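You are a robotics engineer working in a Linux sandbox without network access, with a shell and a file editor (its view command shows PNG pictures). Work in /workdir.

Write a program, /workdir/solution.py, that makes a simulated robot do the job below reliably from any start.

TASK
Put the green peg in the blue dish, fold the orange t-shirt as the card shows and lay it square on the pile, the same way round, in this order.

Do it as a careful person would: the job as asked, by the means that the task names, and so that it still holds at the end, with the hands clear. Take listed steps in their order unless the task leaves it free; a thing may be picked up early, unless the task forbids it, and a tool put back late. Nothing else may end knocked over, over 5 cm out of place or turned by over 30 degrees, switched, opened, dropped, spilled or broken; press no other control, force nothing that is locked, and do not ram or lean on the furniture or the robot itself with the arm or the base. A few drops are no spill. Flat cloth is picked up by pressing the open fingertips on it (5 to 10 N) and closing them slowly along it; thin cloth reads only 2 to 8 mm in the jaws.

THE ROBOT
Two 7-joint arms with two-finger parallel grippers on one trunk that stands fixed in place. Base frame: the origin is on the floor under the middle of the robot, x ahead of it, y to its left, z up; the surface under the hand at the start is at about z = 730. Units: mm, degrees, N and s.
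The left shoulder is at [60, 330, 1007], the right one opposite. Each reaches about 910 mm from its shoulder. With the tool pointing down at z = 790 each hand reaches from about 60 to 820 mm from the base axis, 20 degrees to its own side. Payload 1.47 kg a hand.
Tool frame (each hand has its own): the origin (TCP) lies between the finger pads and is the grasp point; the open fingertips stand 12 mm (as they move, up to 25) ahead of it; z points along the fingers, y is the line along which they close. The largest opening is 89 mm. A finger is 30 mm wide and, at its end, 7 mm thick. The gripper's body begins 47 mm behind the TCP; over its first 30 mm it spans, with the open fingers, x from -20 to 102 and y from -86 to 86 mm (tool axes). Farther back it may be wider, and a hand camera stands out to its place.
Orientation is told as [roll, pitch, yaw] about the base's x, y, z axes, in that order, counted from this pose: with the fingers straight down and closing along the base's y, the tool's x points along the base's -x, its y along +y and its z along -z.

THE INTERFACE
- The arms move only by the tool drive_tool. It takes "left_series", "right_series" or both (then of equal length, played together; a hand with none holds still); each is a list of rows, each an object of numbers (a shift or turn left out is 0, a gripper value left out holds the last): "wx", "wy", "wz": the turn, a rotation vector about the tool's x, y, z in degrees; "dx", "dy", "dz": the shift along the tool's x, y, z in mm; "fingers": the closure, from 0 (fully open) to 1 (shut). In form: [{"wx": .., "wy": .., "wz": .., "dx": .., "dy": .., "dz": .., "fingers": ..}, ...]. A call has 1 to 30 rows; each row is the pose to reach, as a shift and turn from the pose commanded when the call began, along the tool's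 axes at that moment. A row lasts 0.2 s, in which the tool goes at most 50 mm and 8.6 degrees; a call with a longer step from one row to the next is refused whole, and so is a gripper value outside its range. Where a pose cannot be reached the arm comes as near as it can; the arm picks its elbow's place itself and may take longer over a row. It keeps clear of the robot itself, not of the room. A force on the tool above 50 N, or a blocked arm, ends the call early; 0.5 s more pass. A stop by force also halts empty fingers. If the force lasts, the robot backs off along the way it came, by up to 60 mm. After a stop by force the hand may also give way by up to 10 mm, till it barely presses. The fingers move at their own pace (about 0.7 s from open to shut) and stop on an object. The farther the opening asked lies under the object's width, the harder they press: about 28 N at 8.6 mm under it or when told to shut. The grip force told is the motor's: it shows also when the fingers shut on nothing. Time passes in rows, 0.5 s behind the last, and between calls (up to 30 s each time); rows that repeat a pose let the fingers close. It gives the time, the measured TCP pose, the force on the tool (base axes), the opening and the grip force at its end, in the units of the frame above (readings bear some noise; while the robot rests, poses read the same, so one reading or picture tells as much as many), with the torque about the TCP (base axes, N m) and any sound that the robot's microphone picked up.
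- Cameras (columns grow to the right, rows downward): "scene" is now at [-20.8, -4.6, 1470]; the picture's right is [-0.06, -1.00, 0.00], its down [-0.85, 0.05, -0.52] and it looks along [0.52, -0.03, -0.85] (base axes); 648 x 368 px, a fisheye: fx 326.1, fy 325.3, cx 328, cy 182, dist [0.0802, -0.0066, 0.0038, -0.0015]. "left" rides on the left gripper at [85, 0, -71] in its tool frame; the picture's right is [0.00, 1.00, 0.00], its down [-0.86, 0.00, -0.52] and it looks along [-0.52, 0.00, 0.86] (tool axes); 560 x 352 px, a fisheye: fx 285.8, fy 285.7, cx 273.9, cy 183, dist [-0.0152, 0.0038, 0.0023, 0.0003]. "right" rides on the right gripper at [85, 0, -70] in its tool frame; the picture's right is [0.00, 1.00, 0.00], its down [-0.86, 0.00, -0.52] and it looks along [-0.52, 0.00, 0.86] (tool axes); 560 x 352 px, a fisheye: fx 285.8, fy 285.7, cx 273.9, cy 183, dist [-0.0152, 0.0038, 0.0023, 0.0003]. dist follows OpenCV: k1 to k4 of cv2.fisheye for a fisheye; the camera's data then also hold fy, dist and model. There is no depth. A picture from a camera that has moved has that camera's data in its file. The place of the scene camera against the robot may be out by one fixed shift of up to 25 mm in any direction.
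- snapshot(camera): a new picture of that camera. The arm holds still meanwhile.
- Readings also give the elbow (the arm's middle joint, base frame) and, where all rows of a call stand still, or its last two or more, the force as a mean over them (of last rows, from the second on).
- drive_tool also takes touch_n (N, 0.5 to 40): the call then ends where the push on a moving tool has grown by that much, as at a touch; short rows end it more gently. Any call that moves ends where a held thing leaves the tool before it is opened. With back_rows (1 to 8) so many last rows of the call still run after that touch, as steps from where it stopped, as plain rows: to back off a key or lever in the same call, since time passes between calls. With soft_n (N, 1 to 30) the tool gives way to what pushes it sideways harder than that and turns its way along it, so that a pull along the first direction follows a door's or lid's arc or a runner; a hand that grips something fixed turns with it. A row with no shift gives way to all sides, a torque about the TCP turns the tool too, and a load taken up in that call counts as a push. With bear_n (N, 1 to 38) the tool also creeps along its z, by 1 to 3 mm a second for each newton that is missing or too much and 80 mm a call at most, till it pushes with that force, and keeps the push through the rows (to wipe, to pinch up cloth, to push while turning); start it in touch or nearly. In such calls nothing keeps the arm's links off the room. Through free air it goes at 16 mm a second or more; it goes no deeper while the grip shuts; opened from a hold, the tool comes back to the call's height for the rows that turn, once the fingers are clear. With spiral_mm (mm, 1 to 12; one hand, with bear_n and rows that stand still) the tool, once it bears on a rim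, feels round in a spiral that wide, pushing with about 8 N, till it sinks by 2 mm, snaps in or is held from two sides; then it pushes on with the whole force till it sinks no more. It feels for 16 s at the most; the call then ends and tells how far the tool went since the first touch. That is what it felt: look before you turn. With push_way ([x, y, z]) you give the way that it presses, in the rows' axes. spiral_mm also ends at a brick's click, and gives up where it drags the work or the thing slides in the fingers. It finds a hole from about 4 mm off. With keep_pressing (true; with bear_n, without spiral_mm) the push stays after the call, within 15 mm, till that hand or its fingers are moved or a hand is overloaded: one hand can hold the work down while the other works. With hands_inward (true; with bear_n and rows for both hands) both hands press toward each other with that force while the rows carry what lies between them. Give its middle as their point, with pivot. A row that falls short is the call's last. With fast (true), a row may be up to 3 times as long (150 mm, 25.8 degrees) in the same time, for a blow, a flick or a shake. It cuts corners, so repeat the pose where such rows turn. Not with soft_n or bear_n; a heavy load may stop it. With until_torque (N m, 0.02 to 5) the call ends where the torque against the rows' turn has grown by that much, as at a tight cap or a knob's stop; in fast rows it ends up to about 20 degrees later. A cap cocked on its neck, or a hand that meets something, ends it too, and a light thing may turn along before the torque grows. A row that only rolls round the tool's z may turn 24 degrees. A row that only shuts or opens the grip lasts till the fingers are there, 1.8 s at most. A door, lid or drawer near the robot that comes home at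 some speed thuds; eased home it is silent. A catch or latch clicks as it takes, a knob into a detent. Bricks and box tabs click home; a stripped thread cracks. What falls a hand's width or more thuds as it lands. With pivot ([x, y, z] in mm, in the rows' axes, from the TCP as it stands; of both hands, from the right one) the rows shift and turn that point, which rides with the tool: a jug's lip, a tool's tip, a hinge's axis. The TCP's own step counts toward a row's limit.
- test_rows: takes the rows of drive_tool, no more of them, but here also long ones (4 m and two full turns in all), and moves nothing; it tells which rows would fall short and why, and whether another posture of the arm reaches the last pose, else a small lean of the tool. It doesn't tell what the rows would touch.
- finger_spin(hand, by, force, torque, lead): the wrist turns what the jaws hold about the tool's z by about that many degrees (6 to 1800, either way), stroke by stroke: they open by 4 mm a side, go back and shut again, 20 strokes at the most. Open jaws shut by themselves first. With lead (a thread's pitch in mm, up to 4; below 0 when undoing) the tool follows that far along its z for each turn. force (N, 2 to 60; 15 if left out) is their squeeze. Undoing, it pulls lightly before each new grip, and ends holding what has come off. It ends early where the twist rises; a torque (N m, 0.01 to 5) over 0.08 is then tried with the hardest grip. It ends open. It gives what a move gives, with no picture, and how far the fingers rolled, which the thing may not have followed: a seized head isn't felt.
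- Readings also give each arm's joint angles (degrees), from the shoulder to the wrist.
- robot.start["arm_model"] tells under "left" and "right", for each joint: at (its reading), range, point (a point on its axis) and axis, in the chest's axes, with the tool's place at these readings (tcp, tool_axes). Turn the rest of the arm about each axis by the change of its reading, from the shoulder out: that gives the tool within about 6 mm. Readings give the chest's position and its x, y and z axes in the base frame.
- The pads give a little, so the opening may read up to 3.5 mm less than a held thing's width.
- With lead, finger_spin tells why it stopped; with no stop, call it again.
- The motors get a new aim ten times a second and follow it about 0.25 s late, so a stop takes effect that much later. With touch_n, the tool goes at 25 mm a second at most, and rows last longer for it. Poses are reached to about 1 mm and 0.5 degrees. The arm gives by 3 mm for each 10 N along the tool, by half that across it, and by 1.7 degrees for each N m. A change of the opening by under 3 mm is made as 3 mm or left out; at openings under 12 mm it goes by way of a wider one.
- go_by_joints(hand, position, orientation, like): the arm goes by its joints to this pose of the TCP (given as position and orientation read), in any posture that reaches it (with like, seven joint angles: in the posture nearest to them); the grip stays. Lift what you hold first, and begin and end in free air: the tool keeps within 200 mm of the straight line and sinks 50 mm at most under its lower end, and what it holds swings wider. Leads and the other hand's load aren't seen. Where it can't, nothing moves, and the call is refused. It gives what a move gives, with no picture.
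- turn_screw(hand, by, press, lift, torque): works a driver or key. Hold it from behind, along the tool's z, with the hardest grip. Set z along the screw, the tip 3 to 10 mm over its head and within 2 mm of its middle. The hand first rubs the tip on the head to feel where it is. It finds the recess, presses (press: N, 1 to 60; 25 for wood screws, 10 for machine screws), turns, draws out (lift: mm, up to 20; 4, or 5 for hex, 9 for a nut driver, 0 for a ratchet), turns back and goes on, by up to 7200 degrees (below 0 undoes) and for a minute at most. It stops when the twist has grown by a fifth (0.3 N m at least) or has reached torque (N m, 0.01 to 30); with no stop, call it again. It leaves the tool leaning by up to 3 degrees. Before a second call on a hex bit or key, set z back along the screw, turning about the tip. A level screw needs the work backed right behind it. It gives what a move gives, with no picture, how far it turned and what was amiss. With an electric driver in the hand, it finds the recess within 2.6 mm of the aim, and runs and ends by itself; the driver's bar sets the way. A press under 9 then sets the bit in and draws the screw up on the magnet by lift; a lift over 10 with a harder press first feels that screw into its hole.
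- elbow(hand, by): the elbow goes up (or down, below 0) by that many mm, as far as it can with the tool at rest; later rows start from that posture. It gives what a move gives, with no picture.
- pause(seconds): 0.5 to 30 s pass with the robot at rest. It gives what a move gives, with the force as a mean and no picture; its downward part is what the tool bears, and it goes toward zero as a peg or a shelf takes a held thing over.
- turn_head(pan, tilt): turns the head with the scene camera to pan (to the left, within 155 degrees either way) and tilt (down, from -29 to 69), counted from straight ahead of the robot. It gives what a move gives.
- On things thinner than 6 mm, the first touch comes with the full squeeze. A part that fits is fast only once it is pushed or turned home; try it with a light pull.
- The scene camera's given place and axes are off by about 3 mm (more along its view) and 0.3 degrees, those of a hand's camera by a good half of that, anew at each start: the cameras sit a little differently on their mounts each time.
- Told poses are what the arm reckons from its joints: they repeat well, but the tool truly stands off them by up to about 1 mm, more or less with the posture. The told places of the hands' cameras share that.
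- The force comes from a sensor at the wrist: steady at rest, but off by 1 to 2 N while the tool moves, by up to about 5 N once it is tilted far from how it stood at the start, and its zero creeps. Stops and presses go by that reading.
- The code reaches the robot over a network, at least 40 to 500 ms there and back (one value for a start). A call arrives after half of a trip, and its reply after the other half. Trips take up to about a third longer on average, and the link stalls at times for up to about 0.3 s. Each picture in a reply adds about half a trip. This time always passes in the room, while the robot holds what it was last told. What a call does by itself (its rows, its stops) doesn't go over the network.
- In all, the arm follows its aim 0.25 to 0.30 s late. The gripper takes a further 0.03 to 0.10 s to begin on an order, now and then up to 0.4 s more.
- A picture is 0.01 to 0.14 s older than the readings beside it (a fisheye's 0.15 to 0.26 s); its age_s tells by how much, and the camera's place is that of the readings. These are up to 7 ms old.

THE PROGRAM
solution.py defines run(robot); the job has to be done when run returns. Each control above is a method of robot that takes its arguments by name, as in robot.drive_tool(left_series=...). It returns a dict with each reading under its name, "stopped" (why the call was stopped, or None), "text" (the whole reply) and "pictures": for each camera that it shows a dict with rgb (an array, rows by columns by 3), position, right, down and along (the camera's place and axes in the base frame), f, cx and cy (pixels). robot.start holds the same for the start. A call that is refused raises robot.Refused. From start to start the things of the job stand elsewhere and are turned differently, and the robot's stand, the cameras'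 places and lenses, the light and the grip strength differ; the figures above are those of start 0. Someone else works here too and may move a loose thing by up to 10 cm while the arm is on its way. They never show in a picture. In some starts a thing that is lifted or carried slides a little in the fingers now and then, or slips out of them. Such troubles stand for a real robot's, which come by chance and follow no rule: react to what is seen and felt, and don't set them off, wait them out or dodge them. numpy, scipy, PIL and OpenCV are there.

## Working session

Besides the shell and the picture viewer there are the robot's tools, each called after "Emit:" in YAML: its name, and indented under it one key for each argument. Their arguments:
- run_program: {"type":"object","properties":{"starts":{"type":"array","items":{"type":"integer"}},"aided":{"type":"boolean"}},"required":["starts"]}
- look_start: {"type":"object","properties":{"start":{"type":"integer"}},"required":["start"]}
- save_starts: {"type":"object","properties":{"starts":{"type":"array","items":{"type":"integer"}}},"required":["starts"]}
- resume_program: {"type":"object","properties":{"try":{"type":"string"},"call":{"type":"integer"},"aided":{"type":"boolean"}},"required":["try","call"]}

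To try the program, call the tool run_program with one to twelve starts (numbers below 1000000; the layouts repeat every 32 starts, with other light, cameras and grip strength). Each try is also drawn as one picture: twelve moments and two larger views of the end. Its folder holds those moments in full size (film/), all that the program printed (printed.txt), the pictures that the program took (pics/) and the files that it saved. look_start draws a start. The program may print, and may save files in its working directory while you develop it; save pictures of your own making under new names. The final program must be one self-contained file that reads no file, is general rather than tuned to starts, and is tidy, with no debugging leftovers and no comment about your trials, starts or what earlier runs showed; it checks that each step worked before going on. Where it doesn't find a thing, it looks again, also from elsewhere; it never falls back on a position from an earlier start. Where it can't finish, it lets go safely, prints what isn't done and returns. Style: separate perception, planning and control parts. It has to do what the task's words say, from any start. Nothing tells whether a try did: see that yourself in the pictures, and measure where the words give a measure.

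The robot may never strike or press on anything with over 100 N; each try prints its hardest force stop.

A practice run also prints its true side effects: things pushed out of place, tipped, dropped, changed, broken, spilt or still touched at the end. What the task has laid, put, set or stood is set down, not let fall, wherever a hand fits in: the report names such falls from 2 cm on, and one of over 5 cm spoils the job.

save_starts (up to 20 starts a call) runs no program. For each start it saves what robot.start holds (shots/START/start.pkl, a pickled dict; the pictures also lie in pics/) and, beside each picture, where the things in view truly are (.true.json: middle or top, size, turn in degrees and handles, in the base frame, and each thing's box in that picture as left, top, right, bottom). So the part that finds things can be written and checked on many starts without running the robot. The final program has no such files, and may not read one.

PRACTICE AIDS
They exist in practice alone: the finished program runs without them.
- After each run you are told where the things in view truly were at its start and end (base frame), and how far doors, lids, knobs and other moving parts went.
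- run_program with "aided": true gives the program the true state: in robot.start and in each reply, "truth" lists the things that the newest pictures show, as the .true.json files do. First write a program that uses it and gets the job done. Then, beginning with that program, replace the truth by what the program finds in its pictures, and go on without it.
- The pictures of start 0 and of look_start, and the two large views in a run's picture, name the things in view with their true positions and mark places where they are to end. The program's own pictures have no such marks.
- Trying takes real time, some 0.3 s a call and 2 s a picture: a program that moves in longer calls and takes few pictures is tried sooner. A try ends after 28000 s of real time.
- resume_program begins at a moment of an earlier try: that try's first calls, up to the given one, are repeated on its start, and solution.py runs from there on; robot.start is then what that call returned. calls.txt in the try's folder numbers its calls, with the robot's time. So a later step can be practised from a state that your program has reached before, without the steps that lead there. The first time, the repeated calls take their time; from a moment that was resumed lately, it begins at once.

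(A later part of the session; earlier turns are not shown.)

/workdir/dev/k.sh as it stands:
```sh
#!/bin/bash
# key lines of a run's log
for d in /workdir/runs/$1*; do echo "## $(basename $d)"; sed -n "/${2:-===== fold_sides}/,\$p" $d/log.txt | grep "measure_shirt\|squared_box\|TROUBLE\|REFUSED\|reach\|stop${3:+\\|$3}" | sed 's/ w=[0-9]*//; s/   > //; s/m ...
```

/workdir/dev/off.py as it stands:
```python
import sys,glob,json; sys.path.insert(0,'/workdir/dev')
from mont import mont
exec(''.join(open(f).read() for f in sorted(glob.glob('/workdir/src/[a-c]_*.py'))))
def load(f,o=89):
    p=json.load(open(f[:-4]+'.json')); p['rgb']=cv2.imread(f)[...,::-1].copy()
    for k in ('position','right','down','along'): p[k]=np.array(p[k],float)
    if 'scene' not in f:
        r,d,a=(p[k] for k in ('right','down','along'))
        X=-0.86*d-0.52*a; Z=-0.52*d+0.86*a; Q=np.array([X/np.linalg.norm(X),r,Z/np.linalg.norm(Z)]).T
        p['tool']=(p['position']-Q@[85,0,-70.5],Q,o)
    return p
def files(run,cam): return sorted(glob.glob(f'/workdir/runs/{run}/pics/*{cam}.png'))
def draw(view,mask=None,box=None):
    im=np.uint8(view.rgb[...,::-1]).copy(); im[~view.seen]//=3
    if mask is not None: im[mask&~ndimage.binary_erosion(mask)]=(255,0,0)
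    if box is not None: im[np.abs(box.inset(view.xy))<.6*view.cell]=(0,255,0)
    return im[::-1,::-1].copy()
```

```bash
cd /workdir && python3 dev/f.py 020 && grep -n "RAISED\|stop\|REFUSED" runs/020_*/log.txt | cut -c1-420
```

```text
020_start4   near  +4 far +12 left  +7 right  -3 size 230x185 wn178 wf192 off[7. 0.] da+4.9 out3 top804 neck[104.   3.] pk['221x180', '218x179']
020_start7   near  -1 far  -3 left  -5 right  -2 size 229x180 wn174 wf186 off[-1. -2.] da-2.1 out2 top803 neck[97. -8.] pk['221x176', '217x177']
020_start12  near  -5 far  -6 left  +1 right  -4 size 226x186 wn177 wf195 off[-7. -5.] da+4.1 out3 top804 neck[91. -3.] pk['228x181', '224x180']
020_start13  near  -4 far  -9 left  +0 right  -2 size 224x185 wn174 wf196 off[-6. -0.] da-0.3 out4 top805 neck[95. -6.] pk['222x181', '220x180']
020_start14  near  +7 far  +4 left  +2 right  +2 size 226x184 wn175 wf192 off[5. 0.] da+1.8 out3 top802 neck[103.  -8.] pk['222x180', '219x180']
020_start17  near  +3 far  +3 left  +5 right  +2 size 227x182 wn175 wf189 off[1. 1.] da+3.4 out3 top804 neck[101.   0.] pk['218x176', '217x175']
020_start18  near  +2 far  -0 left  +3 right  +4 size 226x177 wn167 wf188 off[-1. -1.] da+3.1 out5 top805 neck[95.  2.] pk['222x175', '221x175']
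020_start19  near  +4 far  +2 left  +3 right -11 size 227x190 wn172 wf208 off[ 3. -6.] da-0.1 out8 top806 neck[ 97. -25.] pk['221x178', '218x178']
runs/020_start12/log.txt:43:38 set_down/carry_peg t=55.0 w=63 | L [677.6,171.9,738.2] ln[0,0] F[0,0,0] o19.7 g28 J[30,49,-22,82,21,52,-87] stopped in row 10 (left hand): the force on the tool changed by as much as was asked; the commanded pose now lies on the row's line, as far along as the tool got
runs/020_start13/log.txt:43:38 set_down/carry_peg t=52.5 w=59 | L [675.2,123.8,738.8] ln[0,0] F[0,0,0] o19.6 g21 J[27,50,-11,79,11,53,-77] stopped in row 9 (left hand): the force on the tool changed by as much as was asked; the commanded pose now lies on the row's line, as far along as the tool got
runs/020_start14/log.txt:43:38 set_down/carry_peg t=50.1 w=60 | L [728.6,127.1,738.6] ln[0,0] F[0,0,0] o19.6 g28 J[22,62,-11,56,11,63,-78] stopped in row 10 (left hand): the force on the tool changed by as much as was asked; the commanded pose now lies on the row's line, as far along as the tool got
runs/020_start17/log.txt:43:38 set_down/carry_peg t=52.2 w=60 | L [679.5,175.5,738.6] ln[0,0] F[0,0,0] o20.0 g28 J[28,49,-18,82,18,52,-86] stopped in row 10 (left hand): the force on the tool changed by as much as was asked; the commanded pose now lies on the row's line, as far along as the tool got
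runs/020_start18/log.txt:43:38 set_down/carry_peg t=48.6 w=57 | L [728.8,223.6,739.2] ln[0,0] F[0,1,0] o19.6 g28 J[18,56,-14,67,14,58,-88] stopped in row 10 (left hand): the force on the tool changed by as much as was asked; the commanded pose now lies on the row's line, as far along as the tool got
runs/020_start18/log.txt:75:68 pinch/take t=90.0 w=120 | L [643.3,125.6,732.2] ln[1,-2] F[0,1,1] o10.8 g0 J[17,43,2,92,1,44,17] | R [323.2,34.5,732.5] ln[0,-2] F[0,0,2] o11.2 g1 J[53,19,2,131,-3,31,-122] stops so far: 1, the hardest at 50 N stopped in row 8 (left hand): the force on the tool passed its limit at 50 N (the readings are from after the stop); the commanded pose is now the measured one
runs/020_start18/log.txt:76:RAISED a move was cut short: stopped in row 8 (left hand): the force on the tool passed its limit at 50 N (the readings are from after the stop); the commanded pose is now the measured one
runs/020_start18/log.txt:77:69 set_down/free_hands t=95.6 w=167 | L [643.3,125.5,731.9] ln[1,-2] F[0,0,2] o3.2 g8 J[17,43,2,92,1,44,17] | R [323.0,34.6,732.6] ln[0,-2] F[0,0,0] o3.2 g9 J[53,19,2,131,-3,31,-122] stops so far: 1, the hardest at 50 N
runs/020_start18/log.txt:78:70 set_down/free_hands t=96.4 w=175 | L [643.3,125.5,731.9] ln[1,-2] F[0,0,2] o3.2 g8 J[17,43,2,92,1,44,17] | R [323.1,34.6,732.2] ln[0,-2] F[0,0,2] o3.2 g8 J[53,19,2,131,-3,31,-122] stops so far: 1, the hardest at 50 N
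runs/020_start18/log.txt:79:71 let_go/free_hands t=98.6 w=190 | L [643.4,125.7,791.6] ln[1,-2] F[0,0,0] o30.4 g0 J[17,37,2,91,1,50,18] | R [323.0,34.5,791.7] ln[0,-2] F[0,0,0] o30.4 g0 J[52,11,3,130,-3,40,-123] stops so far: 1, the hardest at 50 N
runs/020_start18/log.txt:80:72 withdraw/free_hands t=101.6 w=196 | L [428.9,378.3,1000.7] ln[0,0] F[1,1,0] o88.8 g0 J[2,-21,-8,128,-3,73,-5] | R [429.2,-380.7,999.3] ln[0,0] F[0,1,0] o88.8 g0 J[24,-23,-27,128,-10,74,-133] stops so far: 1, the hardest at 50 N
runs/020_start18/log.txt:81:73 travel/view* t=104.0 w=201 | R [516.8,-113.6,1101.7] ln[-19,0] F[0,0,0] o88.8 g0 J[9,32,23,46,-3,120,-150] stops so far: 1, the hardest at 50 N
runs/020_start18/log.txt:82:74 travel/view t=105.6 w=203 | R [516.8,-113.6,1101.7] ln[-19,0] F[0,0,0] o13.7 g0 J[10,32,23,46,-3,120,-150] stops so far: 1, the hardest at 50 N
runs/020_start18/log.txt:85:77 withdraw/take t=109.3 w=210 | L [430.4,380.7,1000.2] ln[0,0] F[0,0,0] o88.8 g0 J[2,-20,-8,127,-3,73,-5] | R [429.7,-380.1,1000.3] ln[0,0] F[0,0,1] o88.8 g0 J[-14,-21,6,128,2,72,-145] stops so far: 1, the hardest at 50 N
runs/020_start18/log.txt:86:78 travel/take* t=111.2 w=214 | L [632.3,126.8,929.5] ln[0,-2] F[0,1,0] o88.8 g0 J[16,27,4,83,0,70,19] stops so far: 1, the hardest at 50 N
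runs/020_start18/log.txt:87:79 travel/take t=112.6 w=216 | L [631.7,126.8,827.8] ln[0,-2] F[0,0,0] o31.6 g0 J[17,32,2,91,1,56,18] stops so far: 1, the hardest at 50 N
runs/020_start18/log.txt:88:80 travel/take* t=115.0 w=219 | R [319.9,41.8,929.9] ln[0,-2] F[0,0,0] o88.8 g0 J[51,0,4,119,-1,63,-124] stops so far: 1, the hardest at 50 N
runs/020_start18/log.txt:89:81 travel/take t=116.4 w=221 | R [319.9,40.9,829.0] ln[0,-2] F[0,0,0] o31.6 g0 J[50,7,5,128,-2,47,-123] stops so far: 1, the hardest at 50 N
runs/020_start18/log.txt:95:86 pinch/take t=120.4 w=233 | L [632.4,126.5,733.4] ln[0,-2] F[0,0,0] o34.8 g0 J[17,41,2,94,1,44,18] | R [319.9,38.9,733.6] ln[0,-2] F[0,0,0] o31.6 g0 J[55,19,0,131,-2,32,-123] stops so far: 1, the hardest at 50 N
runs/020_start18/log.txt:96:87 pinch/take t=127.8 w=286 | L [634.1,109.7,731.5] ln[0,-2] F[0,1,6] o3.2 g7 J[19,42,2,92,1,44,20] | R [321.2,26.8,731.9] ln[0,-2] F[0,0,7] o3.2 g4 J[54,18,0,133,-2,30,-124] stops so far: 1, the hardest at 50 N
runs/020_start18/log.txt:97:88 pinch/take t=128.6 w=295 | L [631.8,110.9,741.8] ln[0,-2] F[0,1,0] o2.9 g8 J[19,41,2,93,1,46,20] | R [319.6,24.3,743.9] ln[0,-2] F[0,0,0] o2.9 g3 J[54,16,0,134,-3,32,-124] stops so far: 1, the hardest at 50 N
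runs/020_start18/log.txt:98:89 turn_over/fold_left_side t=132.0 w=325 | L [629.7,-135.6,746.4] ln[10,4] F[0,1,-1] o3.2 g7 J[43,67,-2,46,-9,62,46] | R [319.8,-75.0,746.5] ln[0,12] F[0,0,0] o2.9 g3 J[47,2,-3,156,32,16,-166] stops so far: 1, the hardest at 50 N
runs/020_start18/log.txt:100:91 turn_over/fold_left_side t=135.0 w=346 | L [628.6,-171.6,795.8] ln[15,0] F[0,1,0] o17.9 g0 J[45,63,-2,48,-9,59,49] | R [318.9,-110.4,796.6] ln[0,12] F[0,0,0] o17.9 g0 J[41,-13,-4,161,19,27,-160] stops so far: 1, the hardest at 50 N
runs/020_start18/log.txt:102:93 withdraw/turn_over t=139.7 w=357 | L [431.2,379.8,1000.5] ln[0,0] F[0,0,0] o88.8 g0 J[14,-22,-18,128,-7,73,-1] | R [431.4,-379.1,1001.4] ln[0,0] F[0,0,0] o88.8 g0 J[11,-21,-15,127,-6,73,-137] stops so far: 1, the hardest at 50 N
runs/020_start18/log.txt:103:94 travel/view* t=142.0 w=361 | R [516.1,-115.2,1101.7] ln[-19,0] F[0,0,0] o88.8 g0 J[10,32,22,46,-2,120,-151] stops so far: 1, the hardest at 50 N
runs/020_start18/log.txt:104:95 travel/view t=143.7 w=363 | R [516.3,-115.6,1101.7] ln[-19,0] F[0,0,0] o13.7 g0 J[10,32,22,46,-2,120,-151] stops so far: 1, the hardest at 50 N
runs/020_start18/log.txt:106:98 travel/view* t=146.5 w=371 | R [516.0,-191.2,1102.1] ln[-19,0] F[0,0,-1] o13.7 g0 J[-12,27,42,58,-10,117,-154] stops so far: 1, the hardest at 50 N
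runs/020_start18/log.txt:107:99 travel/view t=147.6 w=372 | R [515.4,-190.4,1101.7] ln[-19,0] F[0,0,0] o13.7 g0 J[-12,27,42,59,-10,117,-154] stops so far: 1, the hardest at 50 N
runs/020_start18/log.txt:110:102 travel/view* t=149.8 w=378 | R [517.9,-191.2,1102.0] ln[-19,0] F[0,0,0] o13.7 g0 J[-12,28,42,58,-10,118,-154] stops so far: 1, the hardest at 50 N
runs/020_start18/log.txt:111:103 travel/view t=150.9 w=380 | R [517.8,-191.0,1101.8] ln[-19,0] F[0,0,-1] o13.7 g0 J[-12,28,42,58,-10,118,-154] stops so far: 1, the hardest at 50 N
runs/020_start18/log.txt:114:106 withdraw/take t=155.3 w=390 | L [430.1,380.6,1000.2] ln[0,0] F[0,0,0] o88.8 g0 J[14,-22,-18,128,-7,73,-1] | R [430.2,-379.8,1000.3] ln[0,0] F[0,0,0] o88.4 g0 J[-39,-23,27,127,10,74,-153] stops so far: 1, the hardest at 50 N
runs/020_start18/log.txt:115:107 travel/take* t=159.1 w=395 | R [632.7,-358.7,930.1] ln[0,2] F[0,0,0] o88.4 g0 J[-8,21,6,92,0,67,-3] stops so far: 1, the hardest at 50 N
runs/020_start18/log.txt:116:108 travel/take t=160.6 w=397 | R [632.9,-358.3,828.3] ln[0,2] F[0,0,0] o32.4 g0 J[-8,27,5,101,0,53,-3] stops so far: 1, the hardest at 50 N
runs/020_start18/log.txt:117:109 travel/take* t=163.7 w=404 | L [318.2,-100.6,930.1] ln[0,2] F[1,0,0] o88.8 g0 J[57,8,3,108,-2,66,-120] stops so far: 1, the hardest at 50 N
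runs/020_start18/log.txt:118:110 travel/take t=165.7 w=406 | L [318.8,-263.2,828.2] ln[0,2] F[0,0,0] o32.0 g0 J[64,43,4,73,-4,66,-112] stops so far: 1, the hardest at 50 N
runs/020_start18/log.txt:124:115 pinch/take t=169.7 w=420 | L [318.2,-264.5,733.0] ln[0,2] F[0,0,0] o32.0 g0 J[64,51,4,76,-5,55,-111] | R [633.2,-359.0,733.2] ln[0,2] F[0,0,0] o32.4 g0 J[-6,36,3,103,1,41,-4] stops so far: 1, the hardest at 50 N
runs/020_start18/log.txt:125:116 pinch/take t=177.1 w=472 | L [319.3,-251.5,731.9] ln[0,2] F[0,-1,6] o4.4 g8 J[63,49,5,80,-6,53,-111] | R [635.8,-344.7,731.7] ln[0,2] F[0,0,7] o2.9 g7 J[-5,36,3,103,1,40,-2] stops so far: 1, the hardest at 50 N
runs/020_start18/log.txt:126:117 pinch/take t=178.0 w=481 | L [319.0,-248.9,742.4] ln[0,2] F[0,1,0] o4.4 g8 J[63,47,5,81,-6,54,-111] | R [633.3,-344.7,742.6] ln[0,2] F[0,0,0] o2.9 g7 J[-5,35,3,103,1,42,-2] stops so far: 1, the hardest at 50 N
runs/020_start18/log.txt:127:118 turn_over/fold_sides t=181.6 w=518 | L [321.5,-122.7,752.4] ln[0,-20] F[0,0,0] o4.0 g7 J[38,22,21,133,22,11,-145] | R [638.7,-72.4,751.1] ln[0,-20] F[0,0,0] o2.9 g6 J[30,55,1,65,-19,71,39] stops so far: 1, the hardest at 50 N
runs/020_start18/log.txt:129:120 turn_over/fold_sides t=184.6 w=538 | L [322.5,-87.4,802.2] ln[0,-20] F[0,0,0] o17.9 g0 J[30,10,26,138,25,18,-148] | R [639.5,-35.6,800.7] ln[0,-20] F[0,0,0] o17.6 g0 J[33,58,1,52,-18,82,38] stops so far: 1, the hardest at 50 N
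runs/020_start18/log.txt:131:122 withdraw/turn_over t=188.7 w=546 | L [431.1,380.2,998.2] ln[0,0] F[0,1,1] o88.8 g0 J[-3,-20,-4,128,-1,72,-142] | R [430.2,-379.5,999.1] ln[0,0] F[0,0,0] o88.8 g0 J[7,-21,-12,128,-5,73,-3] stops so far: 1, the hardest at 50 N
runs/020_start18/log.txt:132:123 travel/view* t=193.2 w=550 | R [518.6,-190.2,1101.2] ln[-19,0] F[0,0,0] o88.8 g0 J[-13,28,44,58,-11,118,-153] stops so far: 1, the hardest at 50 N
runs/020_start18/log.txt:133:124 travel/view t=194.8 w=552 | R [518.6,-190.2,1101.2] ln[-19,0] F[0,0,0] o14.0 g0 J[-13,28,44,58,-11,118,-153] stops so far: 1, the hardest at 50 N
runs/020_start18/log.txt:135:127 travel/view* t=198.1 w=560 | R [516.3,-106.5,1101.3] ln[-18,1] F[0,0,0] o14.0 g0 J[0,35,44,48,-13,119,-143] stops so far: 1, the hardest at 50 N
runs/020_start18/log.txt:136:128 travel/view t=199.1 w=561 | R [516.3,-106.5,1101.3] ln[-18,1] F[0,0,0] o14.0 g0 J[0,35,44,48,-13,119,-143] stops so far: 1, the hardest at 50 N
runs/020_start18/log.txt:140:131 travel/view* t=203.5 w=569 | R [513.4,-155.8,981.0] ln[0,19] F[0,0,0] o14.0 g0 J[6,-3,6,116,21,64,-85] stops so far: 1, the hardest at 50 N
runs/020_start18/log.txt:141:132 travel/view t=205.1 w=571 | R [513.4,-155.7,981.2] ln[0,19] F[0,0,0] o88.8 g0 J[6,-3,6,116,21,64,-85] stops so far: 1, the hardest at 50 N
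runs/020_start18/log.txt:144:135 withdraw/take t=209.3 w=580 | L [430.0,379.8,1000.8] ln[0,0] F[0,1,0] o88.8 g0 J[-3,-20,-4,128,-1,73,-142] | R [430.0,-379.0,999.8] ln[0,0] F[0,0,0] o88.8 g0 J[-4,-20,-3,128,-1,73,-95] stops so far: 1, the hardest at 50 N
runs/020_start18/log.txt:145:136 travel/take* t=215.7 w=588 | L [316.5,-31.2,929.9] ln[7,0] F[1,0,0] o88.8 g0 J[28,-8,28,128,-2,55,144] stops so far: 1, the hardest at 50 N
runs/020_start18/log.txt:146:137 travel/take t=217.2 w=590 | L [316.5,-30.9,831.8] ln[6,-1] F[0,1,-1] o36.8 g0 J[28,2,29,136,-10,39,151] stops so far: 1, the hardest at 50 N
runs/020_start18/log.txt:147:138 travel/take* t=223.2 w=598 | R [313.0,-159.0,929.8] ln[6,0] F[0,0,0] o88.8 g0 J[34,-38,2,153,-3,59,131] stops so far: 1, the hardest at 50 N
runs/020_start18/log.txt:148:139 travel/take t=224.6 w=600 | R [312.4,-160.0,831.8] ln[7,0] F[0,0,0] o36.4 g0 J[32,-27,5,164,-4,38,132] stops so far: 1, the hardest at 50 N
runs/020_start18/log.txt:154:144 pinch/take t=228.4 w=611 | L [315.7,-32.5,737.3] ln[6,0] F[1,0,0] o40.0 g0 J[35,17,20,137,-25,25,164] | R [314.9,-159.9,737.0] ln[7,-1] F[0,0,0] o33.5 g0 J[24,-5,10,167,-15,13,141] stops so far: 1, the hardest at 50 N
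runs/020_start18/log.txt:155:145 pinch/take t=231.2 w=630 | L [335.9,-33.9,732.9] ln[6,-1] F[-1,0,6] o6.4 g16 J[34,19,19,135,-26,25,162] | R [331.9,-159.7,733.1] ln[7,0] F[-1,0,5] o6.0 g15 J[22,-1,9,164,-18,12,141] stops so far: 1, the hardest at 50 N
runs/020_start18/log.txt:156:146 pinch/take t=232.6 w=642 | L [334.9,-32.6,746.2] ln[6,0] F[0,1,0] o5.2 g28 J[33,17,20,135,-24,27,160] | R [331.2,-160.7,747.5] ln[7,0] F[0,0,0] o6.0 g15 J[24,-6,9,165,-11,16,136] stops so far: 1, the hardest at 50 N
runs/020_start18/log.txt:157:147 turn_over/fold_in_half t=236.2 w=671 | L [705.1,-50.8,752.2] ln[7,-4] F[0,1,-1] o4.8 g28 J[25,68,13,44,-13,61,122] | R [701.2,-180.0,754.5] ln[0,0] F[0,1,0] o5.2 g28 J[15,49,-3,75,3,55,104] stops so far: 1, the hardest at 50 N
runs/020_start18/log.txt:159:149 turn_over/fold_in_half t=238.9 w=691 | L [741.4,-51.9,800.7] ln[14,-8] F[0,0,0] o17.9 g0 J[23,64,13,47,-14,54,121] | R [737.5,-181.2,803.9] ln[0,0] F[0,0,0] o18.5 g0 J[14,55,-3,57,3,68,104] stops so far: 1, the hardest at 50 N
runs/020_start18/log.txt:161:151 withdraw/turn_over t=243.2 w=700 | L [431.4,379.7,1003.7] ln[0,0] F[0,0,-1] o88.8 g0 J[-17,-20,8,127,3,73,77] | R [430.6,-377.8,1000.1] ln[0,0] F[0,0,0] o88.8 g0 J[5,-21,-11,128,-4,73,89] stops so far: 1, the hardest at 50 N
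runs/020_start18/log.txt:162:152 travel/view* t=248.2 w=707 | R [522.4,-153.9,981.4] ln[1,19] F[0,0,0] o88.8 g0 J[21,-1,-8,114,21,63,-84] stops so far: 1, the hardest at 50 N
runs/020_start18/log.txt:163:153 travel/view t=249.2 w=708 | R [522.4,-153.9,981.5] ln[1,19] F[0,0,0] o88.8 g0 J[21,-1,-8,114,21,63,-84] stops so far: 1, the hardest at 50 N
runs/020_start18/log.txt:165:156 travel/view* t=252.2 w=715 | R [647.4,-158.3,981.8] ln[0,19] F[0,0,0] o88.8 g0 J[0,24,11,82,15,71,-82] stops so far: 1, the hardest at 50 N
runs/020_start18/log.txt:166:157 travel/view t=253.3 w=718 | R [647.0,-158.5,981.5] ln[0,19] F[0,0,0] o88.8 g0 J[0,24,11,82,15,71,-82] stops so far: 1, the hardest at 50 N
runs/020_start18/log.txt:169:160 travel/view* t=255.6 w=724 | R [639.8,-157.1,941.6] ln[1,19] F[0,0,-1] o88.8 g0 J[0,23,11,90,16,64,-84] stops so far: 1, the hardest at 50 N
runs/020_start18/log.txt:170:161 travel/view t=256.6 w=725 | R [639.8,-157.1,941.4] ln[1,19] F[0,0,0] o88.8 g0 J[0,23,11,90,16,64,-84] stops so far: 1, the hardest at 50 N
runs/020_start18/log.txt:173:164 withdraw/take t=261.3 w=734 | L [429.6,380.0,1000.0] ln[0,0] F[1,1,0] o88.8 g0 J[-17,-21,8,128,3,73,77] | R [430.3,-379.2,1000.0] ln[0,0] F[0,0,0] o88.8 g0 J[-10,-20,2,128,1,73,-96] stops so far: 1, the hardest at 50 N
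runs/020_start18/log.txt:174:165 travel/take* t=267.2 w=742 | R [543.4,-105.2,930.1] ln[8,0] F[0,0,0] o88.8 g0 J[16,7,11,112,-6,54,123] stops so far: 1, the hardest at 50 N
runs/020_start18/log.txt:175:166 travel/take t=268.6 w=745 | R [543.7,-106.1,833.0] ln[8,0] F[0,0,1] o36.8 g0 J[17,15,10,119,-10,39,126] stops so far: 1, the hardest at 50 N
runs/020_start18/log.txt:179:169 pinch/take t=271.1 w=755 | R [543.6,-106.5,738.4] ln[8,0] F[0,0,1] o36.8 g0 J[18,26,8,121,-16,26,132] stops so far: 1, the hardest at 50 N
runs/020_start18/log.txt:180:170 pinch/take t=273.9 w=789 | R [561.0,-105.6,737.6] ln[8,0] F[-2,0,6] o6.8 g16 J[17,29,8,118,-16,28,130] stops so far: 1, the hardest at 50 N
runs/020_start18/log.txt:181:171 pinch/take t=274.8 w=800 | R [560.0,-106.7,749.7] ln[8,-1] F[0,0,0] o6.4 g15 J[17,27,8,118,-15,29,130] stops so far: 1, the hardest at 50 N
runs/020_start18/log.txt:182:172 draw_round/turn_round t=281.4 w=860 | R [473.8,-273.2,750.5] ln[-4,19] F[0,0,0] o4.8 g28 J[26,16,-26,134,41,43,-44] stops so far: 1, the hardest at 50 N
runs/020_start18/log.txt:183:173 draw_round/turn_round t=286.2 w=910 | R [599.8,-64.6,750.7] ln[-18,-8] F[0,0,0] o4.4 g28 J[30,60,-8,55,7,85,-91] stops so far: 1, the hardest at 50 N
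runs/020_start18/log.txt:184:174 draw_round/turn_round t=288.6 w=923 | R [632.8,-53.0,811.5] ln[-13,-5] F[0,0,0] o32.4 g0 J[29,59,-7,48,7,88,-91] stops so far: 1, the hardest at 50 N
runs/020_start18/log.txt:185:175 travel/view t=290.6 w=925 | R [632.2,-52.9,928.3] ln[0,0] F[0,0,0] o32.4 g0 J[33,35,-11,71,6,75,-92] stops so far: 1, the hardest at 50 N
runs/020_start18/log.txt:186:176 travel/view* t=292.9 w=928 | R [539.7,-136.6,941.4] ln[-6,18] F[0,0,0] o32.4 g0 J[4,10,10,106,19,67,-103] stops so far: 1, the hardest at 50 N
runs/020_start18/log.txt:187:177 travel/view t=294.4 w=930 | R [539.8,-136.5,941.7] ln[-6,18] F[0,0,0] o88.8 g0 J[4,10,10,106,19,66,-103] stops so far: 1, the hardest at 50 N
runs/020_start18/log.txt:191:180 withdraw/locate_pile t=298.8 w=938 | R [430.1,-379.8,1000.0] ln[0,0] F[0,0,0] o88.8 g0 J[-7,-20,-1,128,0,73,-116] stops so far: 1, the hardest at 50 N
runs/020_start18/log.txt:192:181 travel/view* t=302.9 w=944 | L [486.9,343.0,991.6] ln[6,-18] F[1,1,0] o88.8 g0 J[-11,-12,-2,124,20,68,-92] stops so far: 1, the hardest at 50 N
runs/020_start18/log.txt:193:182 travel/view t=303.9 w=945 | L [486.7,343.1,991.4] ln[6,-18] F[0,0,0] o88.8 g0 J[-11,-12,-2,124,20,68,-92] stops so far: 1, the hardest at 50 N
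runs/020_start18/log.txt:197:185 withdraw/look t=306.7 w=950 | L [430.0,380.6,1000.2] ln[0,0] F[0,0,0] o88.8 g0 J[-12,-21,4,128,1,72,-82] stops so far: 1, the hardest at 50 N
runs/020_start18/log.txt:198:186 travel/view* t=308.9 w=953 | R [539.0,-130.5,941.6] ln[-6,18] F[0,0,0] o88.8 g0 J[5,10,10,106,19,66,-102] stops so far: 1, the hardest at 50 N
runs/020_start18/log.txt:199:187 travel/view t=310.7 w=955 | R [538.8,-129.2,941.3] ln[-6,18] F[0,0,0] o88.8 g0 J[5,10,10,106,19,66,-102] stops so far: 1, the hardest at 50 N
runs/020_start18/log.txt:202:190 withdraw/take t=314.4 w=962 | L [430.4,380.3,1000.2] ln[0,0] F[0,0,0] o88.8 g0 J[-12,-20,4,128,1,73,-81] | R [429.1,-380.6,999.6] ln[0,0] F[0,0,0] o88.8 g0 J[-6,-20,-2,128,-1,73,-116] stops so far: 1, the hardest at 50 N
runs/020_start18/log.txt:203:191 travel/take* t=319.4 w=968 | L [592.4,4.7,930.0] ln[-7,-3] F[0,0,0] o88.8 g0 J[32,38,-4,65,8,83,135] stops so far: 1, the hardest at 50 N
runs/020_start18/log.txt:204:192 travel/take t=320.9 w=971 | L [592.0,4.3,832.4] ln[-8,-2] F[1,0,0] o36.4 g0 J[32,41,-4,75,9,69,134] stops so far: 1, the hardest at 50 N
runs/020_start18/log.txt:205:193 travel/take* t=325.7 w=977 | R [632.5,-116.9,930.0] ln[-7,-2] F[0,0,0] o88.8 g0 J[23,38,-5,64,3,86,90] stops so far: 1, the hardest at 50 N
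runs/020_start18/log.txt:206:194 travel/take t=327.1 w=978 | R [632.8,-117.7,832.8] ln[-7,-2] F[0,0,0] o36.8 g0 J[24,41,-5,76,3,72,90] stops so far: 1, the hardest at 50 N
runs/020_start18/log.txt:212:199 pinch/take t=331.1 w=997 | L [584.9,1.7,738.2] ln[-8,-3] F[1,0,2] o33.5 g0 J[32,48,-4,80,10,58,132] | R [627.5,-118.7,737.8] ln[-7,-2] F[0,0,1] o39.6 g0 J[22,47,-3,81,2,59,90] stops so far: 1, the hardest at 50 N
runs/020_start18/log.txt:213:200 pinch/take t=334.0 w=1035 | L [572.2,-3.1,737.4] ln[-8,-3] F[3,0,5] o8.1 g20 J[34,46,-4,84,11,56,133] | R [612.1,-125.0,737.4] ln[-7,-2] F[1,0,6] o8.1 g27 J[22,43,-3,88,3,56,90] stops so far: 1, the hardest at 50 N
runs/020_start18/log.txt:214:201 pinch/take t=334.9 w=1048 | L [569.1,-3.3,748.9] ln[-8,-2] F[0,0,0] o7.5 g19 J[34,45,-4,84,11,58,133] | R [610.0,-124.8,748.6] ln[-7,-2] F[0,0,0] o7.5 g27 J[23,42,-3,88,3,57,90] stops so far: 1, the hardest at 50 N
runs/020_start18/log.txt:215:202 carry_packet/lay_on_pile t=338.9 w=1094 | L [445.3,-43.6,989.8] ln[0,0] F[1,0,0] o7.5 g20 J[49,11,-5,95,1,73,152] | R [486.5,-166.8,990.3] ln[0,0] F[0,0,0] o7.5 g27 J[25,-4,-4,113,0,71,93] stops so far: 1, the hardest at 50 N
runs/020_start18/log.txt:217:204 carry_packet/lay_on_pile t=343.2 w=1140 | L [615.7,402.3,989.5] ln[15,4] F[1,0,0] o7.5 g19 J[20,4,-27,110,-1,52,101] | R [652.0,279.6,991.1] ln[32,22] F[0,0,0] o7.2 g26 J[48,53,-1,48,-12,39,126] stops so far: 1, the hardest at 50 N
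runs/020_start18/log.txt:222:208 carry_packet/lay_on_pile t=349.9 w=1201 | L [404.9,336.4,791.4] ln[5,1] F[1,1,1] o7.5 g20 J[24,-12,-26,158,-13,28,117] | R [441.7,215.6,791.7] ln[5,2] F[0,0,1] o7.2 g26 J[54,44,2,80,-6,52,132] stops so far: 1, the hardest at 50 N
runs/020_start18/log.txt:224:210 carry_packet/lay_on_pile t=352.4 w=1217 | L [371.7,326.3,850.6] ln[5,2] F[1,0,0] o31.6 g0 J[20,-29,-20,160,-17,44,122] | R [409.5,205.6,851.8] ln[5,2] F[0,1,0] o32.4 g0 J[56,34,3,85,-6,57,134] stops so far: 1, the hardest at 50 N
runs/020_start18/log.txt:226:212 withdraw/carry_packet t=356.2 w=1223 | L [430.2,381.0,999.8] ln[0,0] F[1,1,0] o88.8 g0 J[24,-23,-27,128,-10,74,109] | R [430.6,-379.5,1003.1] ln[0,0] F[0,0,0] o88.8 g0 J[23,-23,-26,127,-10,74,75] stops so far: 1, the hardest at 50 N
runs/020_start18/log.txt:228:213 travel/view* t=360.9 w=1226 | L [486.5,343.3,991.4] ln[6,-18] F[0,0,0] o88.8 g0 J[-9,-12,-3,124,20,68,-92] stops so far: 1, the hardest at 50 N
runs/020_start18/log.txt:229:214 travel/view t=362.0 w=1227 | L [486.5,343.6,991.9] ln[6,-18] F[0,1,0] o88.8 g0 J[-9,-12,-3,124,20,68,-92] stops so far: 1, the hardest at 50 N
runs/020_start18/log.txt:233:217 travel/view* t=365.4 w=1232 | L [729.0,272.6,930.0] ln[0,-19] F[0,0,0] o88.8 g0 J[-12,46,20,56,5,79,-90] stops so far: 1, the hardest at 50 N
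runs/020_start18/log.txt:234:218 travel/view t=366.4 w=1233 | L [729.0,272.8,910.5] ln[0,-19] F[1,0,0] o88.4 g0 J[-13,46,20,59,5,76,-90] stops so far: 1, the hardest at 50 N
runs/020_start18/log.txt:238:221 withdraw/check_result t=371.0 w=1237 | L [430.6,379.4,1000.1] ln[0,0] F[1,0,0] o88.8 g0 J[-24,-21,14,128,5,73,-103] | R [430.3,-379.1,999.5] ln[0,0] F[0,0,0] o88.8 g0 J[23,-23,-26,128,-10,74,74] stops so far: 1, the hardest at 50 N
runs/020_start18/log.txt:239:222 travel/view* t=372.9 w=1239 | L [486.6,343.9,991.6] ln[6,-18] F[1,0,0] o88.8 g0 J[-12,-12,0,124,20,68,-93] stops so far: 1, the hardest at 50 N
runs/020_start18/log.txt:240:223 travel/view t=374.0 w=1241 | L [486.6,343.9,991.6] ln[6,-18] F[1,0,0] o88.8 g0 J[-12,-12,0,124,20,68,-93] stops so far: 1, the hardest at 50 N
runs/020_start18/log.txt:242:226 travel/_run_code* t=378.8 w=1246 | L [426.6,534.9,929.8] ln[11,-38] F[1,0,1] o88.8 g0 J[-55,7,6,116,33,82,47] stops so far: 1, the hardest at 50 N
runs/020_start18/log.txt:243:227 travel/_run_code t=380.0 w=1247 | L [426.7,534.5,849.8] ln[11,-38] F[1,0,0] o88.8 g0 J[-54,14,6,120,34,72,41] stops so far: 1, the hardest at 50 N
runs/020_start19/log.txt:43:38 set_down/carry_peg t=48.0 w=57 | L [680.0,173.1,738.8] ln[0,0] F[0,0,1] o19.6 g28 J[25,48,-15,82,14,52,-84] stopped in row 10 (left hand): the force on the tool changed by as much as was asked; the commanded pose now lies on the row's line, as far along as the tool got
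runs/020_start4/log.txt:43:38 set_down/carry_peg t=48.4 w=57 | L [679.4,124.0,739.0] ln[0,0] F[0,0,0] o19.5 g28 J[29,51,-15,77,14,54,-79] stopped in row 9 (left hand): the force on the tool changed by as much as was asked; the commanded pose now lies on the row's line, as far along as the tool got
runs/020_start7/log.txt:43:38 set_down/carry_peg t=57.6 w=63 | L [677.0,74.5,739.3] ln[0,0] F[0,0,1] o19.6 g28 J[28,53,-8,71,8,56,-71] stopped in row 9 (left hand): the force on the tool changed by as much as was asked; the commanded pose now lies on the row's line, as far along as the tool got
```

View /workdir/dev/m1.png

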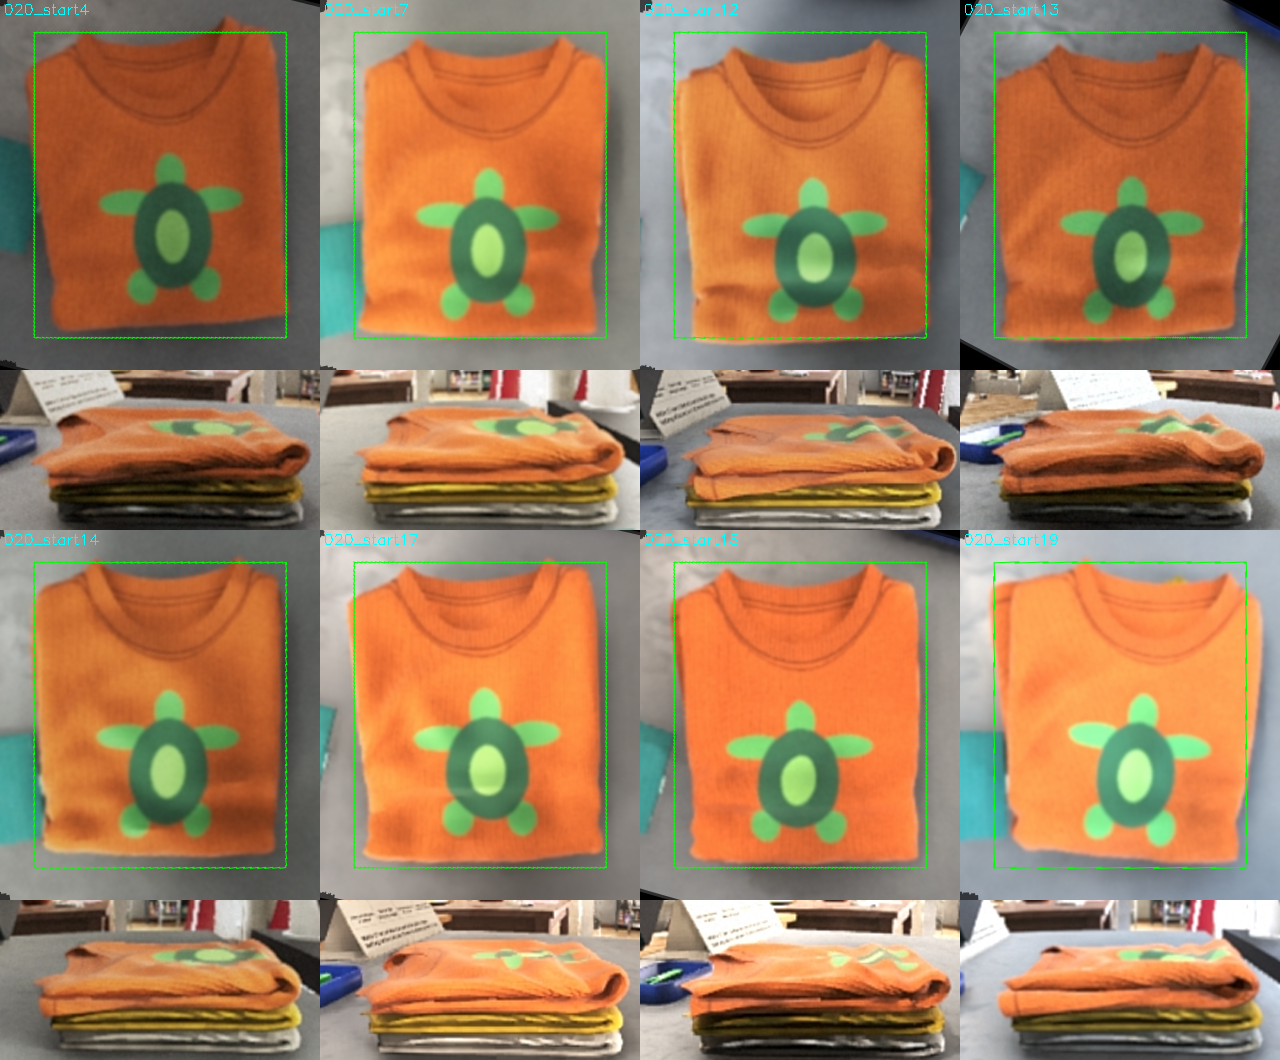

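```bash
cd /workdir && sed -n 55,76p runs/020_start18/log.txt | cut -c1-260; grep -h "^[0-9]* pinch/take" runs/020_start1[2-9]/log.txt runs/020_start[47]/log.txt | awk '{print $3}' | sed 's/t=//' | awk 'NR%3==1{a=$1} NR%3==2{printf "%.1f ", $1-a} NR%15==0{print ""}'; bash dev/k.sh 020_start19 "===== fold_sides" "set_on_edges" 220
```

```text
49 snap right 
50 travel/view* t=65.3 w=75 | R [523.5,-114.9,1101.4] ln[-17,1] F[0,0,0] o88.8 g0 J[3,33,34,48,-8,118,-148]
51 travel/view t=66.9 w=76 | R [523.9,-115.4,1101.6] ln[-17,1] F[0,0,0] o13.7 g0 J[3,33,34,48,-8,118,-148]
53 snap right 
   > measure_shirt Shirt [299.3, -113.4] a-0.2 L437 left[167, 167]..[207, 252] right[-166, -167]..[-207, -255] tips[338, 260][337, -259] sh0 
54 travel/view* t=69.2 w=81 | R [516.7,-114.0,1101.9] ln[-19,0] F[0,0,0] o13.7 g0 J[4,34,34,46,-8,120,-147]
55 travel/view t=70.2 w=82 | R [516.7,-114.1,1101.9] ln[-19,0] F[0,0,0] o13.7 g0 J[4,34,34,46,-8,120,-147]
57 snap right 
   > measure_shirt Shirt [299.4, -113.1] a-0.2 L437 left[167, 167]..[209, 251] right[-167, -167]..[-208, -254] tips[338, 260][337, -259] sh0 
58 withdraw/take t=74.7 w=87 | L [430.1,380.3,1000.0] ln[0,0] F[0,0,0] o88.8 g0 J[-24,-21,14,128,5,73,-102] | R [430.5,-379.6,999.7] ln[0,0] F[0,0,0] o88.4 g0 J[-28,-21,17,128,6,73,-149]
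59 travel/take* t=77.8 w=90 | L [638.5,134.5,929.5] ln[0,-2] F[0,1,0] o88.8 g0 J[16,28,2,82,1,70,17]
60 travel/take t=79.2 w=91 | L [638.9,134.8,828.6] ln[0,-2] F[0,0,0] o31.6 g0 J[16,33,2,91,1,56,17]
61 travel/take* t=82.5 w=93 | R [323.2,42.5,930.2] ln[0,-2] F[0,0,0] o88.4 g0 J[49,0,6,119,-1,63,-124]
62 travel/take t=83.9 w=96 | R [322.3,42.2,828.6] ln[0,-2] F[0,0,0] o32.4 g0 J[55,8,0,127,-2,47,-123]
64 snap left 
   > find_edge [638.5, 145.5] from [638.5, 145.5]
66 snap right 
   > find_edge [322.1, 52.8] from [322.1, 53.8]
   > set_on_edges l:d162,o33 r:d84,o31 
67 pinch/take t=87.8 w=104 | L [638.4,134.5,733.1] ln[0,-2] F[0,0,0] o32.0 g0 J[16,42,2,93,1,44,17] | R [322.5,41.6,732.8] ln[0,-2] F[0,0,0] o32.4 g0 J[54,20,1,130,-4,32,-121]
68 pinch/take t=90.0 w=120 | L [643.3,125.6,732.2] ln[1,-2] F[0,1,1] o10.8 g0 J[17,43,2,92,1,44,17] | R [323.2,34.5,732.5] ln[0,-2] F[0,0,2] o11.2 g1 J[53,19,2,131,-3,31,-122] stops so far: 1, the hardest at 50 N stopped in row 8 (left hand): the force on the 
RAISED a move was cut short: stopped in row 8 (left hand): the force on the tool passed its limit at 50 N (the readings are from after the stop); the commanded pose is now the measured one
7.5 7.6 7.5 3.1 2.9 
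7.5 7.5 2.7 2.9 7.6 
7.4 7.4 7.4 7.4 7.4 
7.5 7.5 3.2 2.9 2.8 
2.2 0.8 0.9 1.4 0.9 
0.9 0.8 0.8 0.8 0.8 
0.8 1.0 1.0 0.9 0.8 
1.0 1.0 1.1 1.1 1.1 
1.1 ## 020_start19
Shirt [253.0, -168.5] a-0.1 L434 left[166, 166]..[207, 246] right[-166, -166]..[-208, -250] tips[336, 258][336, -258] sh0 
Shirt [253.1, -168.4] a-0.1 L435 left[165, 166]..[207, 246] right[-165, -166]..[-208, -248] tips[336, 258][336, -258] sh-0 
set_on_edges l:d161,o34 r:d81,o30 
Shirt [249.4, -205.8] a0.0 L435 left[126, 127]..[127, 126] right[-126, -127]..[-164, -235] tips[315, 128][337, -217] sh0 
Shirt [249.1, -205.8] a-0.0 L436 left[126, 127]..[127, 127] right[-126, -127]..[-168, -208] tips[323, 127][338, -218] sh-0 
set_on_edges r:d154,o31 l:d80,o33 
Shirt [249.0, -172.8] a0.2 L432 left[91, 91]..[90, 89] right[-91, -91]..[-90, -92] tips[271, 90][275, -92] sh0 
Shirt [246.5, -168.4] a-0.0 L447 left[91, 91]..[91, 87] right[-91, -91]..[-90, -93] tips[306, 90][325, -93] sh434 
set_on_edges l:d218,o39 r:d214,o35 
Box [590.8, -171.7] a-180.5 221x178 
set_on_edges r:d0,o37 
Box [534.4, -163.5] a20.6 218x178 
Box [416.9, 243.4] a-0.6 221x177 
Box [534.0, -163.6] a20.6 218x178 
set_on_edges l:d-4,o33 r:d4,o41 
Box [393.1, 241.2] a-0.5 178x177 
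Box [417.9, 238.0] a-2.3 226x189 
```

```bash
cd /workdir && cat dev/c.py; sed -n 68,69p runs/020_start18/calls.txt | cut -c1-1500
```

```text
# carry trace in the frame of the hands
import re,sys,glob,numpy as np
for d in sorted(glob.glob('/workdir/runs/'+sys.argv[1]+'*')):
    t=open(d+'/log.txt').read()
    if '= lay_on_pile' not in t: continue
    print('##',d[14:],re.search(r"'folded t-shirt': \(.*?\)",t)[0],re.findall(r'find_pile (Box.*)',t)[-1],re.findall(r'top_height (.*)',t)[-1])
    H=None
    for l in t[t.index('= lay_on_pile'):].split('\n'):
        m=re.search(r'L (\[.*?\]) ln(\[.*?\]).* o([\d.]+) .*R (\[.*?\]) ln(\[.*?\]).* o([\d.]+) ',l)
        if m and ('carry_p' in l.split()[1] or 'pinch' in l) and 'withdraw' not in l and float(m[3])<20: H=np.array(eval(m[1])),np.array(eval(m[4])); info=f'ln{m[2]}{m[5]} o{m[3]},{m[6]}'
        m=re.search(r'top_(\d+) own_(\[.*\]\]).*neck(\[.*\])',l)
        if m and H:
            c=(H[0]+H[1])/2; v=(H[0]-H[1])[:2]; v/=np.linalg.norm(v); u=np.array([v[1],-v[0]])
            f=lambda p:[round((p[:2]-c[:2])@u),round((p[:2]-c[:2])@v),round(p[2])]
            print(' ',np.round(c).astype(int).tolist(),round(np.degrees(np.arctan2(u[1],u[0])),1),info,'top',m[1],str([f(np.array(p)) for p in eval(m[2])+[eval(m[3])]]).replace(' ',''))
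68 90.0 s drive_tool
69 95.6 s drive_tool
```

```bash
cd /workdir && python3 dev/c.py 020_start19; python3 dev/c.py 020_start18;  python3 dev/c.py 020_start4; python3 dev/c.py 020_start7; grep -h "set_on_edges" runs/020_start*/log.txt | awk 'NR%5==0' | head -4; for s in 4 7 12 13 14 17 18 19; do echo $s $(grep "set_on_edges" runs/020_start$s/log.txt | tail -3 | sed 's/   > set_on_edges//') $(grep "snap right" runs/020_start$s/log.txt | grep -o 'own_.*' | tail -1); done; N=3 python3 dev/s.py 020_start19,020_start18
```

```text
## 020_start19 'folded t-shirt': ([416.0, 244.0, 761.0], -92.0) Box [416.9, 243.4] a-0.6 221x177  766.0 
  [482, -183, 987] 20.0 ln[0,0][0,0] o7.2,7.6 top 1014 [[-21,37,789],[-13,-34,796],[8,53,889],[-6,-49,901],[0,-23,803]]
  [556, 244, 989] -0.5 ln[15,0][15,0] o6.8,7.6 top 1014 [[-1,56,785],[3,-33,797],[16,49,887],[4,-44,884],[19,-24,805]]
  [556, 244, 989] -0.5 ln[15,0][15,0] o6.8,7.6 top 1014 [[0,55,785],[2,-34,796],[16,49,887],[4,-45,884],[19,-24,805]]
  [337, 248, 793] -0.6 ln[5,0][5,0] o6.8,7.6 top 819 [[185,54,778],[174,-38,781],[100,45,785],[93,-48,780],[175,-30,784]]
  [337, 248, 793] -0.6 ln[5,0][5,0] o6.8,7.6 top 806 [[185,54,778],[174,-38,781],[100,45,785],[93,-48,780],[175,-30,784]]
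## 020_start18 'folded t-shirt': ([501.0, 297.0, 761.0], -74.0) Box [501.5, 296.4] a17.4 223x180  766.0 
  [466, -105, 990] 18.5 ln[0,0][0,0] o7.5,7.5 top 1013 [[5,23,799],[7,-32,800],[9,46,905],[1,-64,892],[24,-2,806]]
  [634, 341, 990] 16.5 ln[15,4][32,22] o7.5,7.2 top 1015 [[-20,27,796],[-4,-18,801],[8,47,906],[7,-61,894],[13,-4,806]]
  [634, 341, 990] 16.5 ln[15,4][32,22] o7.5,7.2 top 1015 [[-11,25,796],[0,-22,801],[10,45,907],[11,-62,895],[18,-5,807]]
  [423, 276, 792] 16.9 ln[5,1][5,2] o7.5,7.2 top 815 [[179,32,780],[174,-30,781],[78,50,785],[88,-64,784],[176,-2,782]]
  [423, 276, 792] 16.9 ln[5,1][5,2] o7.5,7.2 top 805 [[179,32,780],[175,-30,780],[79,50,785],[89,-65,783],[176,-2,781]]
## 020_start4 'folded t-shirt': ([401.0, 199.0, 761.0], -76.0) Box [403.0, 197.9] a15.3 224x180  768.0 
  [482, -190, 989] 22.0 ln[0,0][0,0] o7.2,7.5 top 1009 [[6,33,801],[2,-35,795],[11,57,895],[6,-48,883],[23,-9,797]]
  [537, 237, 989] 15.3 ln[14,4][14,4] o7.2,7.5 top 1009 [[-2,32,797],[-11,-39,795],[13,55,892],[3,-49,881],[14,-14,797]]
  [537, 237, 989] 15.3 ln[14,4][14,4] o7.2,7.5 top 1009 [[0,33,797],[-1,-34,794],[13,55,892],[5,-47,880],[17,-13,796]]
  [325, 180, 794] 15.3 ln[5,1][5,2] o7.2,7.5 top 814 [[173,44,780],[181,-35,778],[88,61,787],[103,-42,782],[183,-1,779]]
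  [325, 180, 794] 15.3 ln[5,1][5,2] o7.2,7.5 top 804 [[173,45,780],[181,-35,778],[89,62,786],[104,-42,782],[183,-1,778]]
## 020_start7 'folded t-shirt': ([412.0, 143.0, 761.0], -101.0) Box [410.3, 143.0] a-9.6 222x180  766.0 
  [475, -196, 987] 21.1 ln[0,0][0,0] o7.6,7.9 top 1010 [[-24,15,800],[-10,-34,792],[3,50,891],[1,-52,893],[9,-11,797]]
  [548, 122, 987] -9.1 ln[15,-2][15,-2] o7.2,7.6 top 1010 [[-13,15,798],[5,-34,791],[10,52,886],[10,-50,892],[20,-10,799]]
  [548, 122, 987] -9.1 ln[15,-2][15,-2] o7.2,7.6 top 1010 [[-13,15,798],[5,-34,791],[9,52,886],[10,-50,892],[20,-11,799]]
  [332, 159, 792] -10.7 ln[5,-1][5,-1] o7.6,7.6 top 815 [[173,23,781],[180,-41,780],[97,55,785],[85,-50,782],[179,-9,782]]
  [332, 159, 792] -10.7 ln[5,-1][5,-1] o7.6,7.6 top 803 [[173,23,781],[180,-41,780],[97,55,785],[86,-50,782],[179,-9,781]]
   > set_on_edges l:d-0,o37 r:d0,o37 
   > set_on_edges l:d2,o39 r:d-2,o35 
   > set_on_edges l:d0,o37 r:d-0,o37 
   > set_on_edges l:d5,o42 r:d-5,o32 
4 l:d219,o41 r:d211,o33 r:d0,o37 l:d-1,o36 r:d1,o38 own_[[431,-193,733],[441,-232,732],[515,-117,741],[545,-215,744]] lies0.26 neck[451,-216,732]
7 l:d217,o37 r:d217,o37 r:d0,o37 l:d3,o40 r:d-3,o34 own_[[423,-197,732],[433,-234,732],[516,-130,743],[543,-230,742]] lies0.26 neck[444,-214,732]
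12 l:d219,o38 r:d218,o36 r:d0,o37 l:d-0,o37 r:d0,o37 own_[[415,-167,732],[428,-213,732],[513,-103,743],[541,-213,741]] lies0.26 neck[440,-193,732]
13 l:d217,o38 r:d215,o36 r:d0,o37 l:d2,o39 r:d-2,o35 own_[[422,-176,732],[428,-220,732],[523,-112,742],[538,-208,745]] lies0.27 neck[447,-203,732]
14 l:d218,o38 r:d216,o36 r:d0,o37 l:d0,o37 r:d-0,o37 own_[[423,-162,732],[439,-202,731],[521,-98,741],[547,-199,745]] lies0.26 neck[446,-187,732]
17 l:d217,o39 r:d213,o35 r:d0,o37 l:d5,o42 r:d-5,o32 own_[[432,-189,734],[444,-226,733],[509,-113,741],[545,-217,745]] lies0.25 neck[444,-211,732]
18 l:d220,o40 r:d215,o34 r:d0,o37 l:d-3,o34 r:d3,o40 own_[[423,-119,732],[423,-138,732],[515,-46,744],[534,-150,744]] lies0.25 neck[434,-123,732]
19 l:d218,o39 r:d214,o35 r:d0,o37 l:d-4,o33 r:d4,o41 own_[[423,-179,732],[442,-223,732],[521,-106,741],[556,-204,746]] lies0.26 neck[457,-200,732]
```

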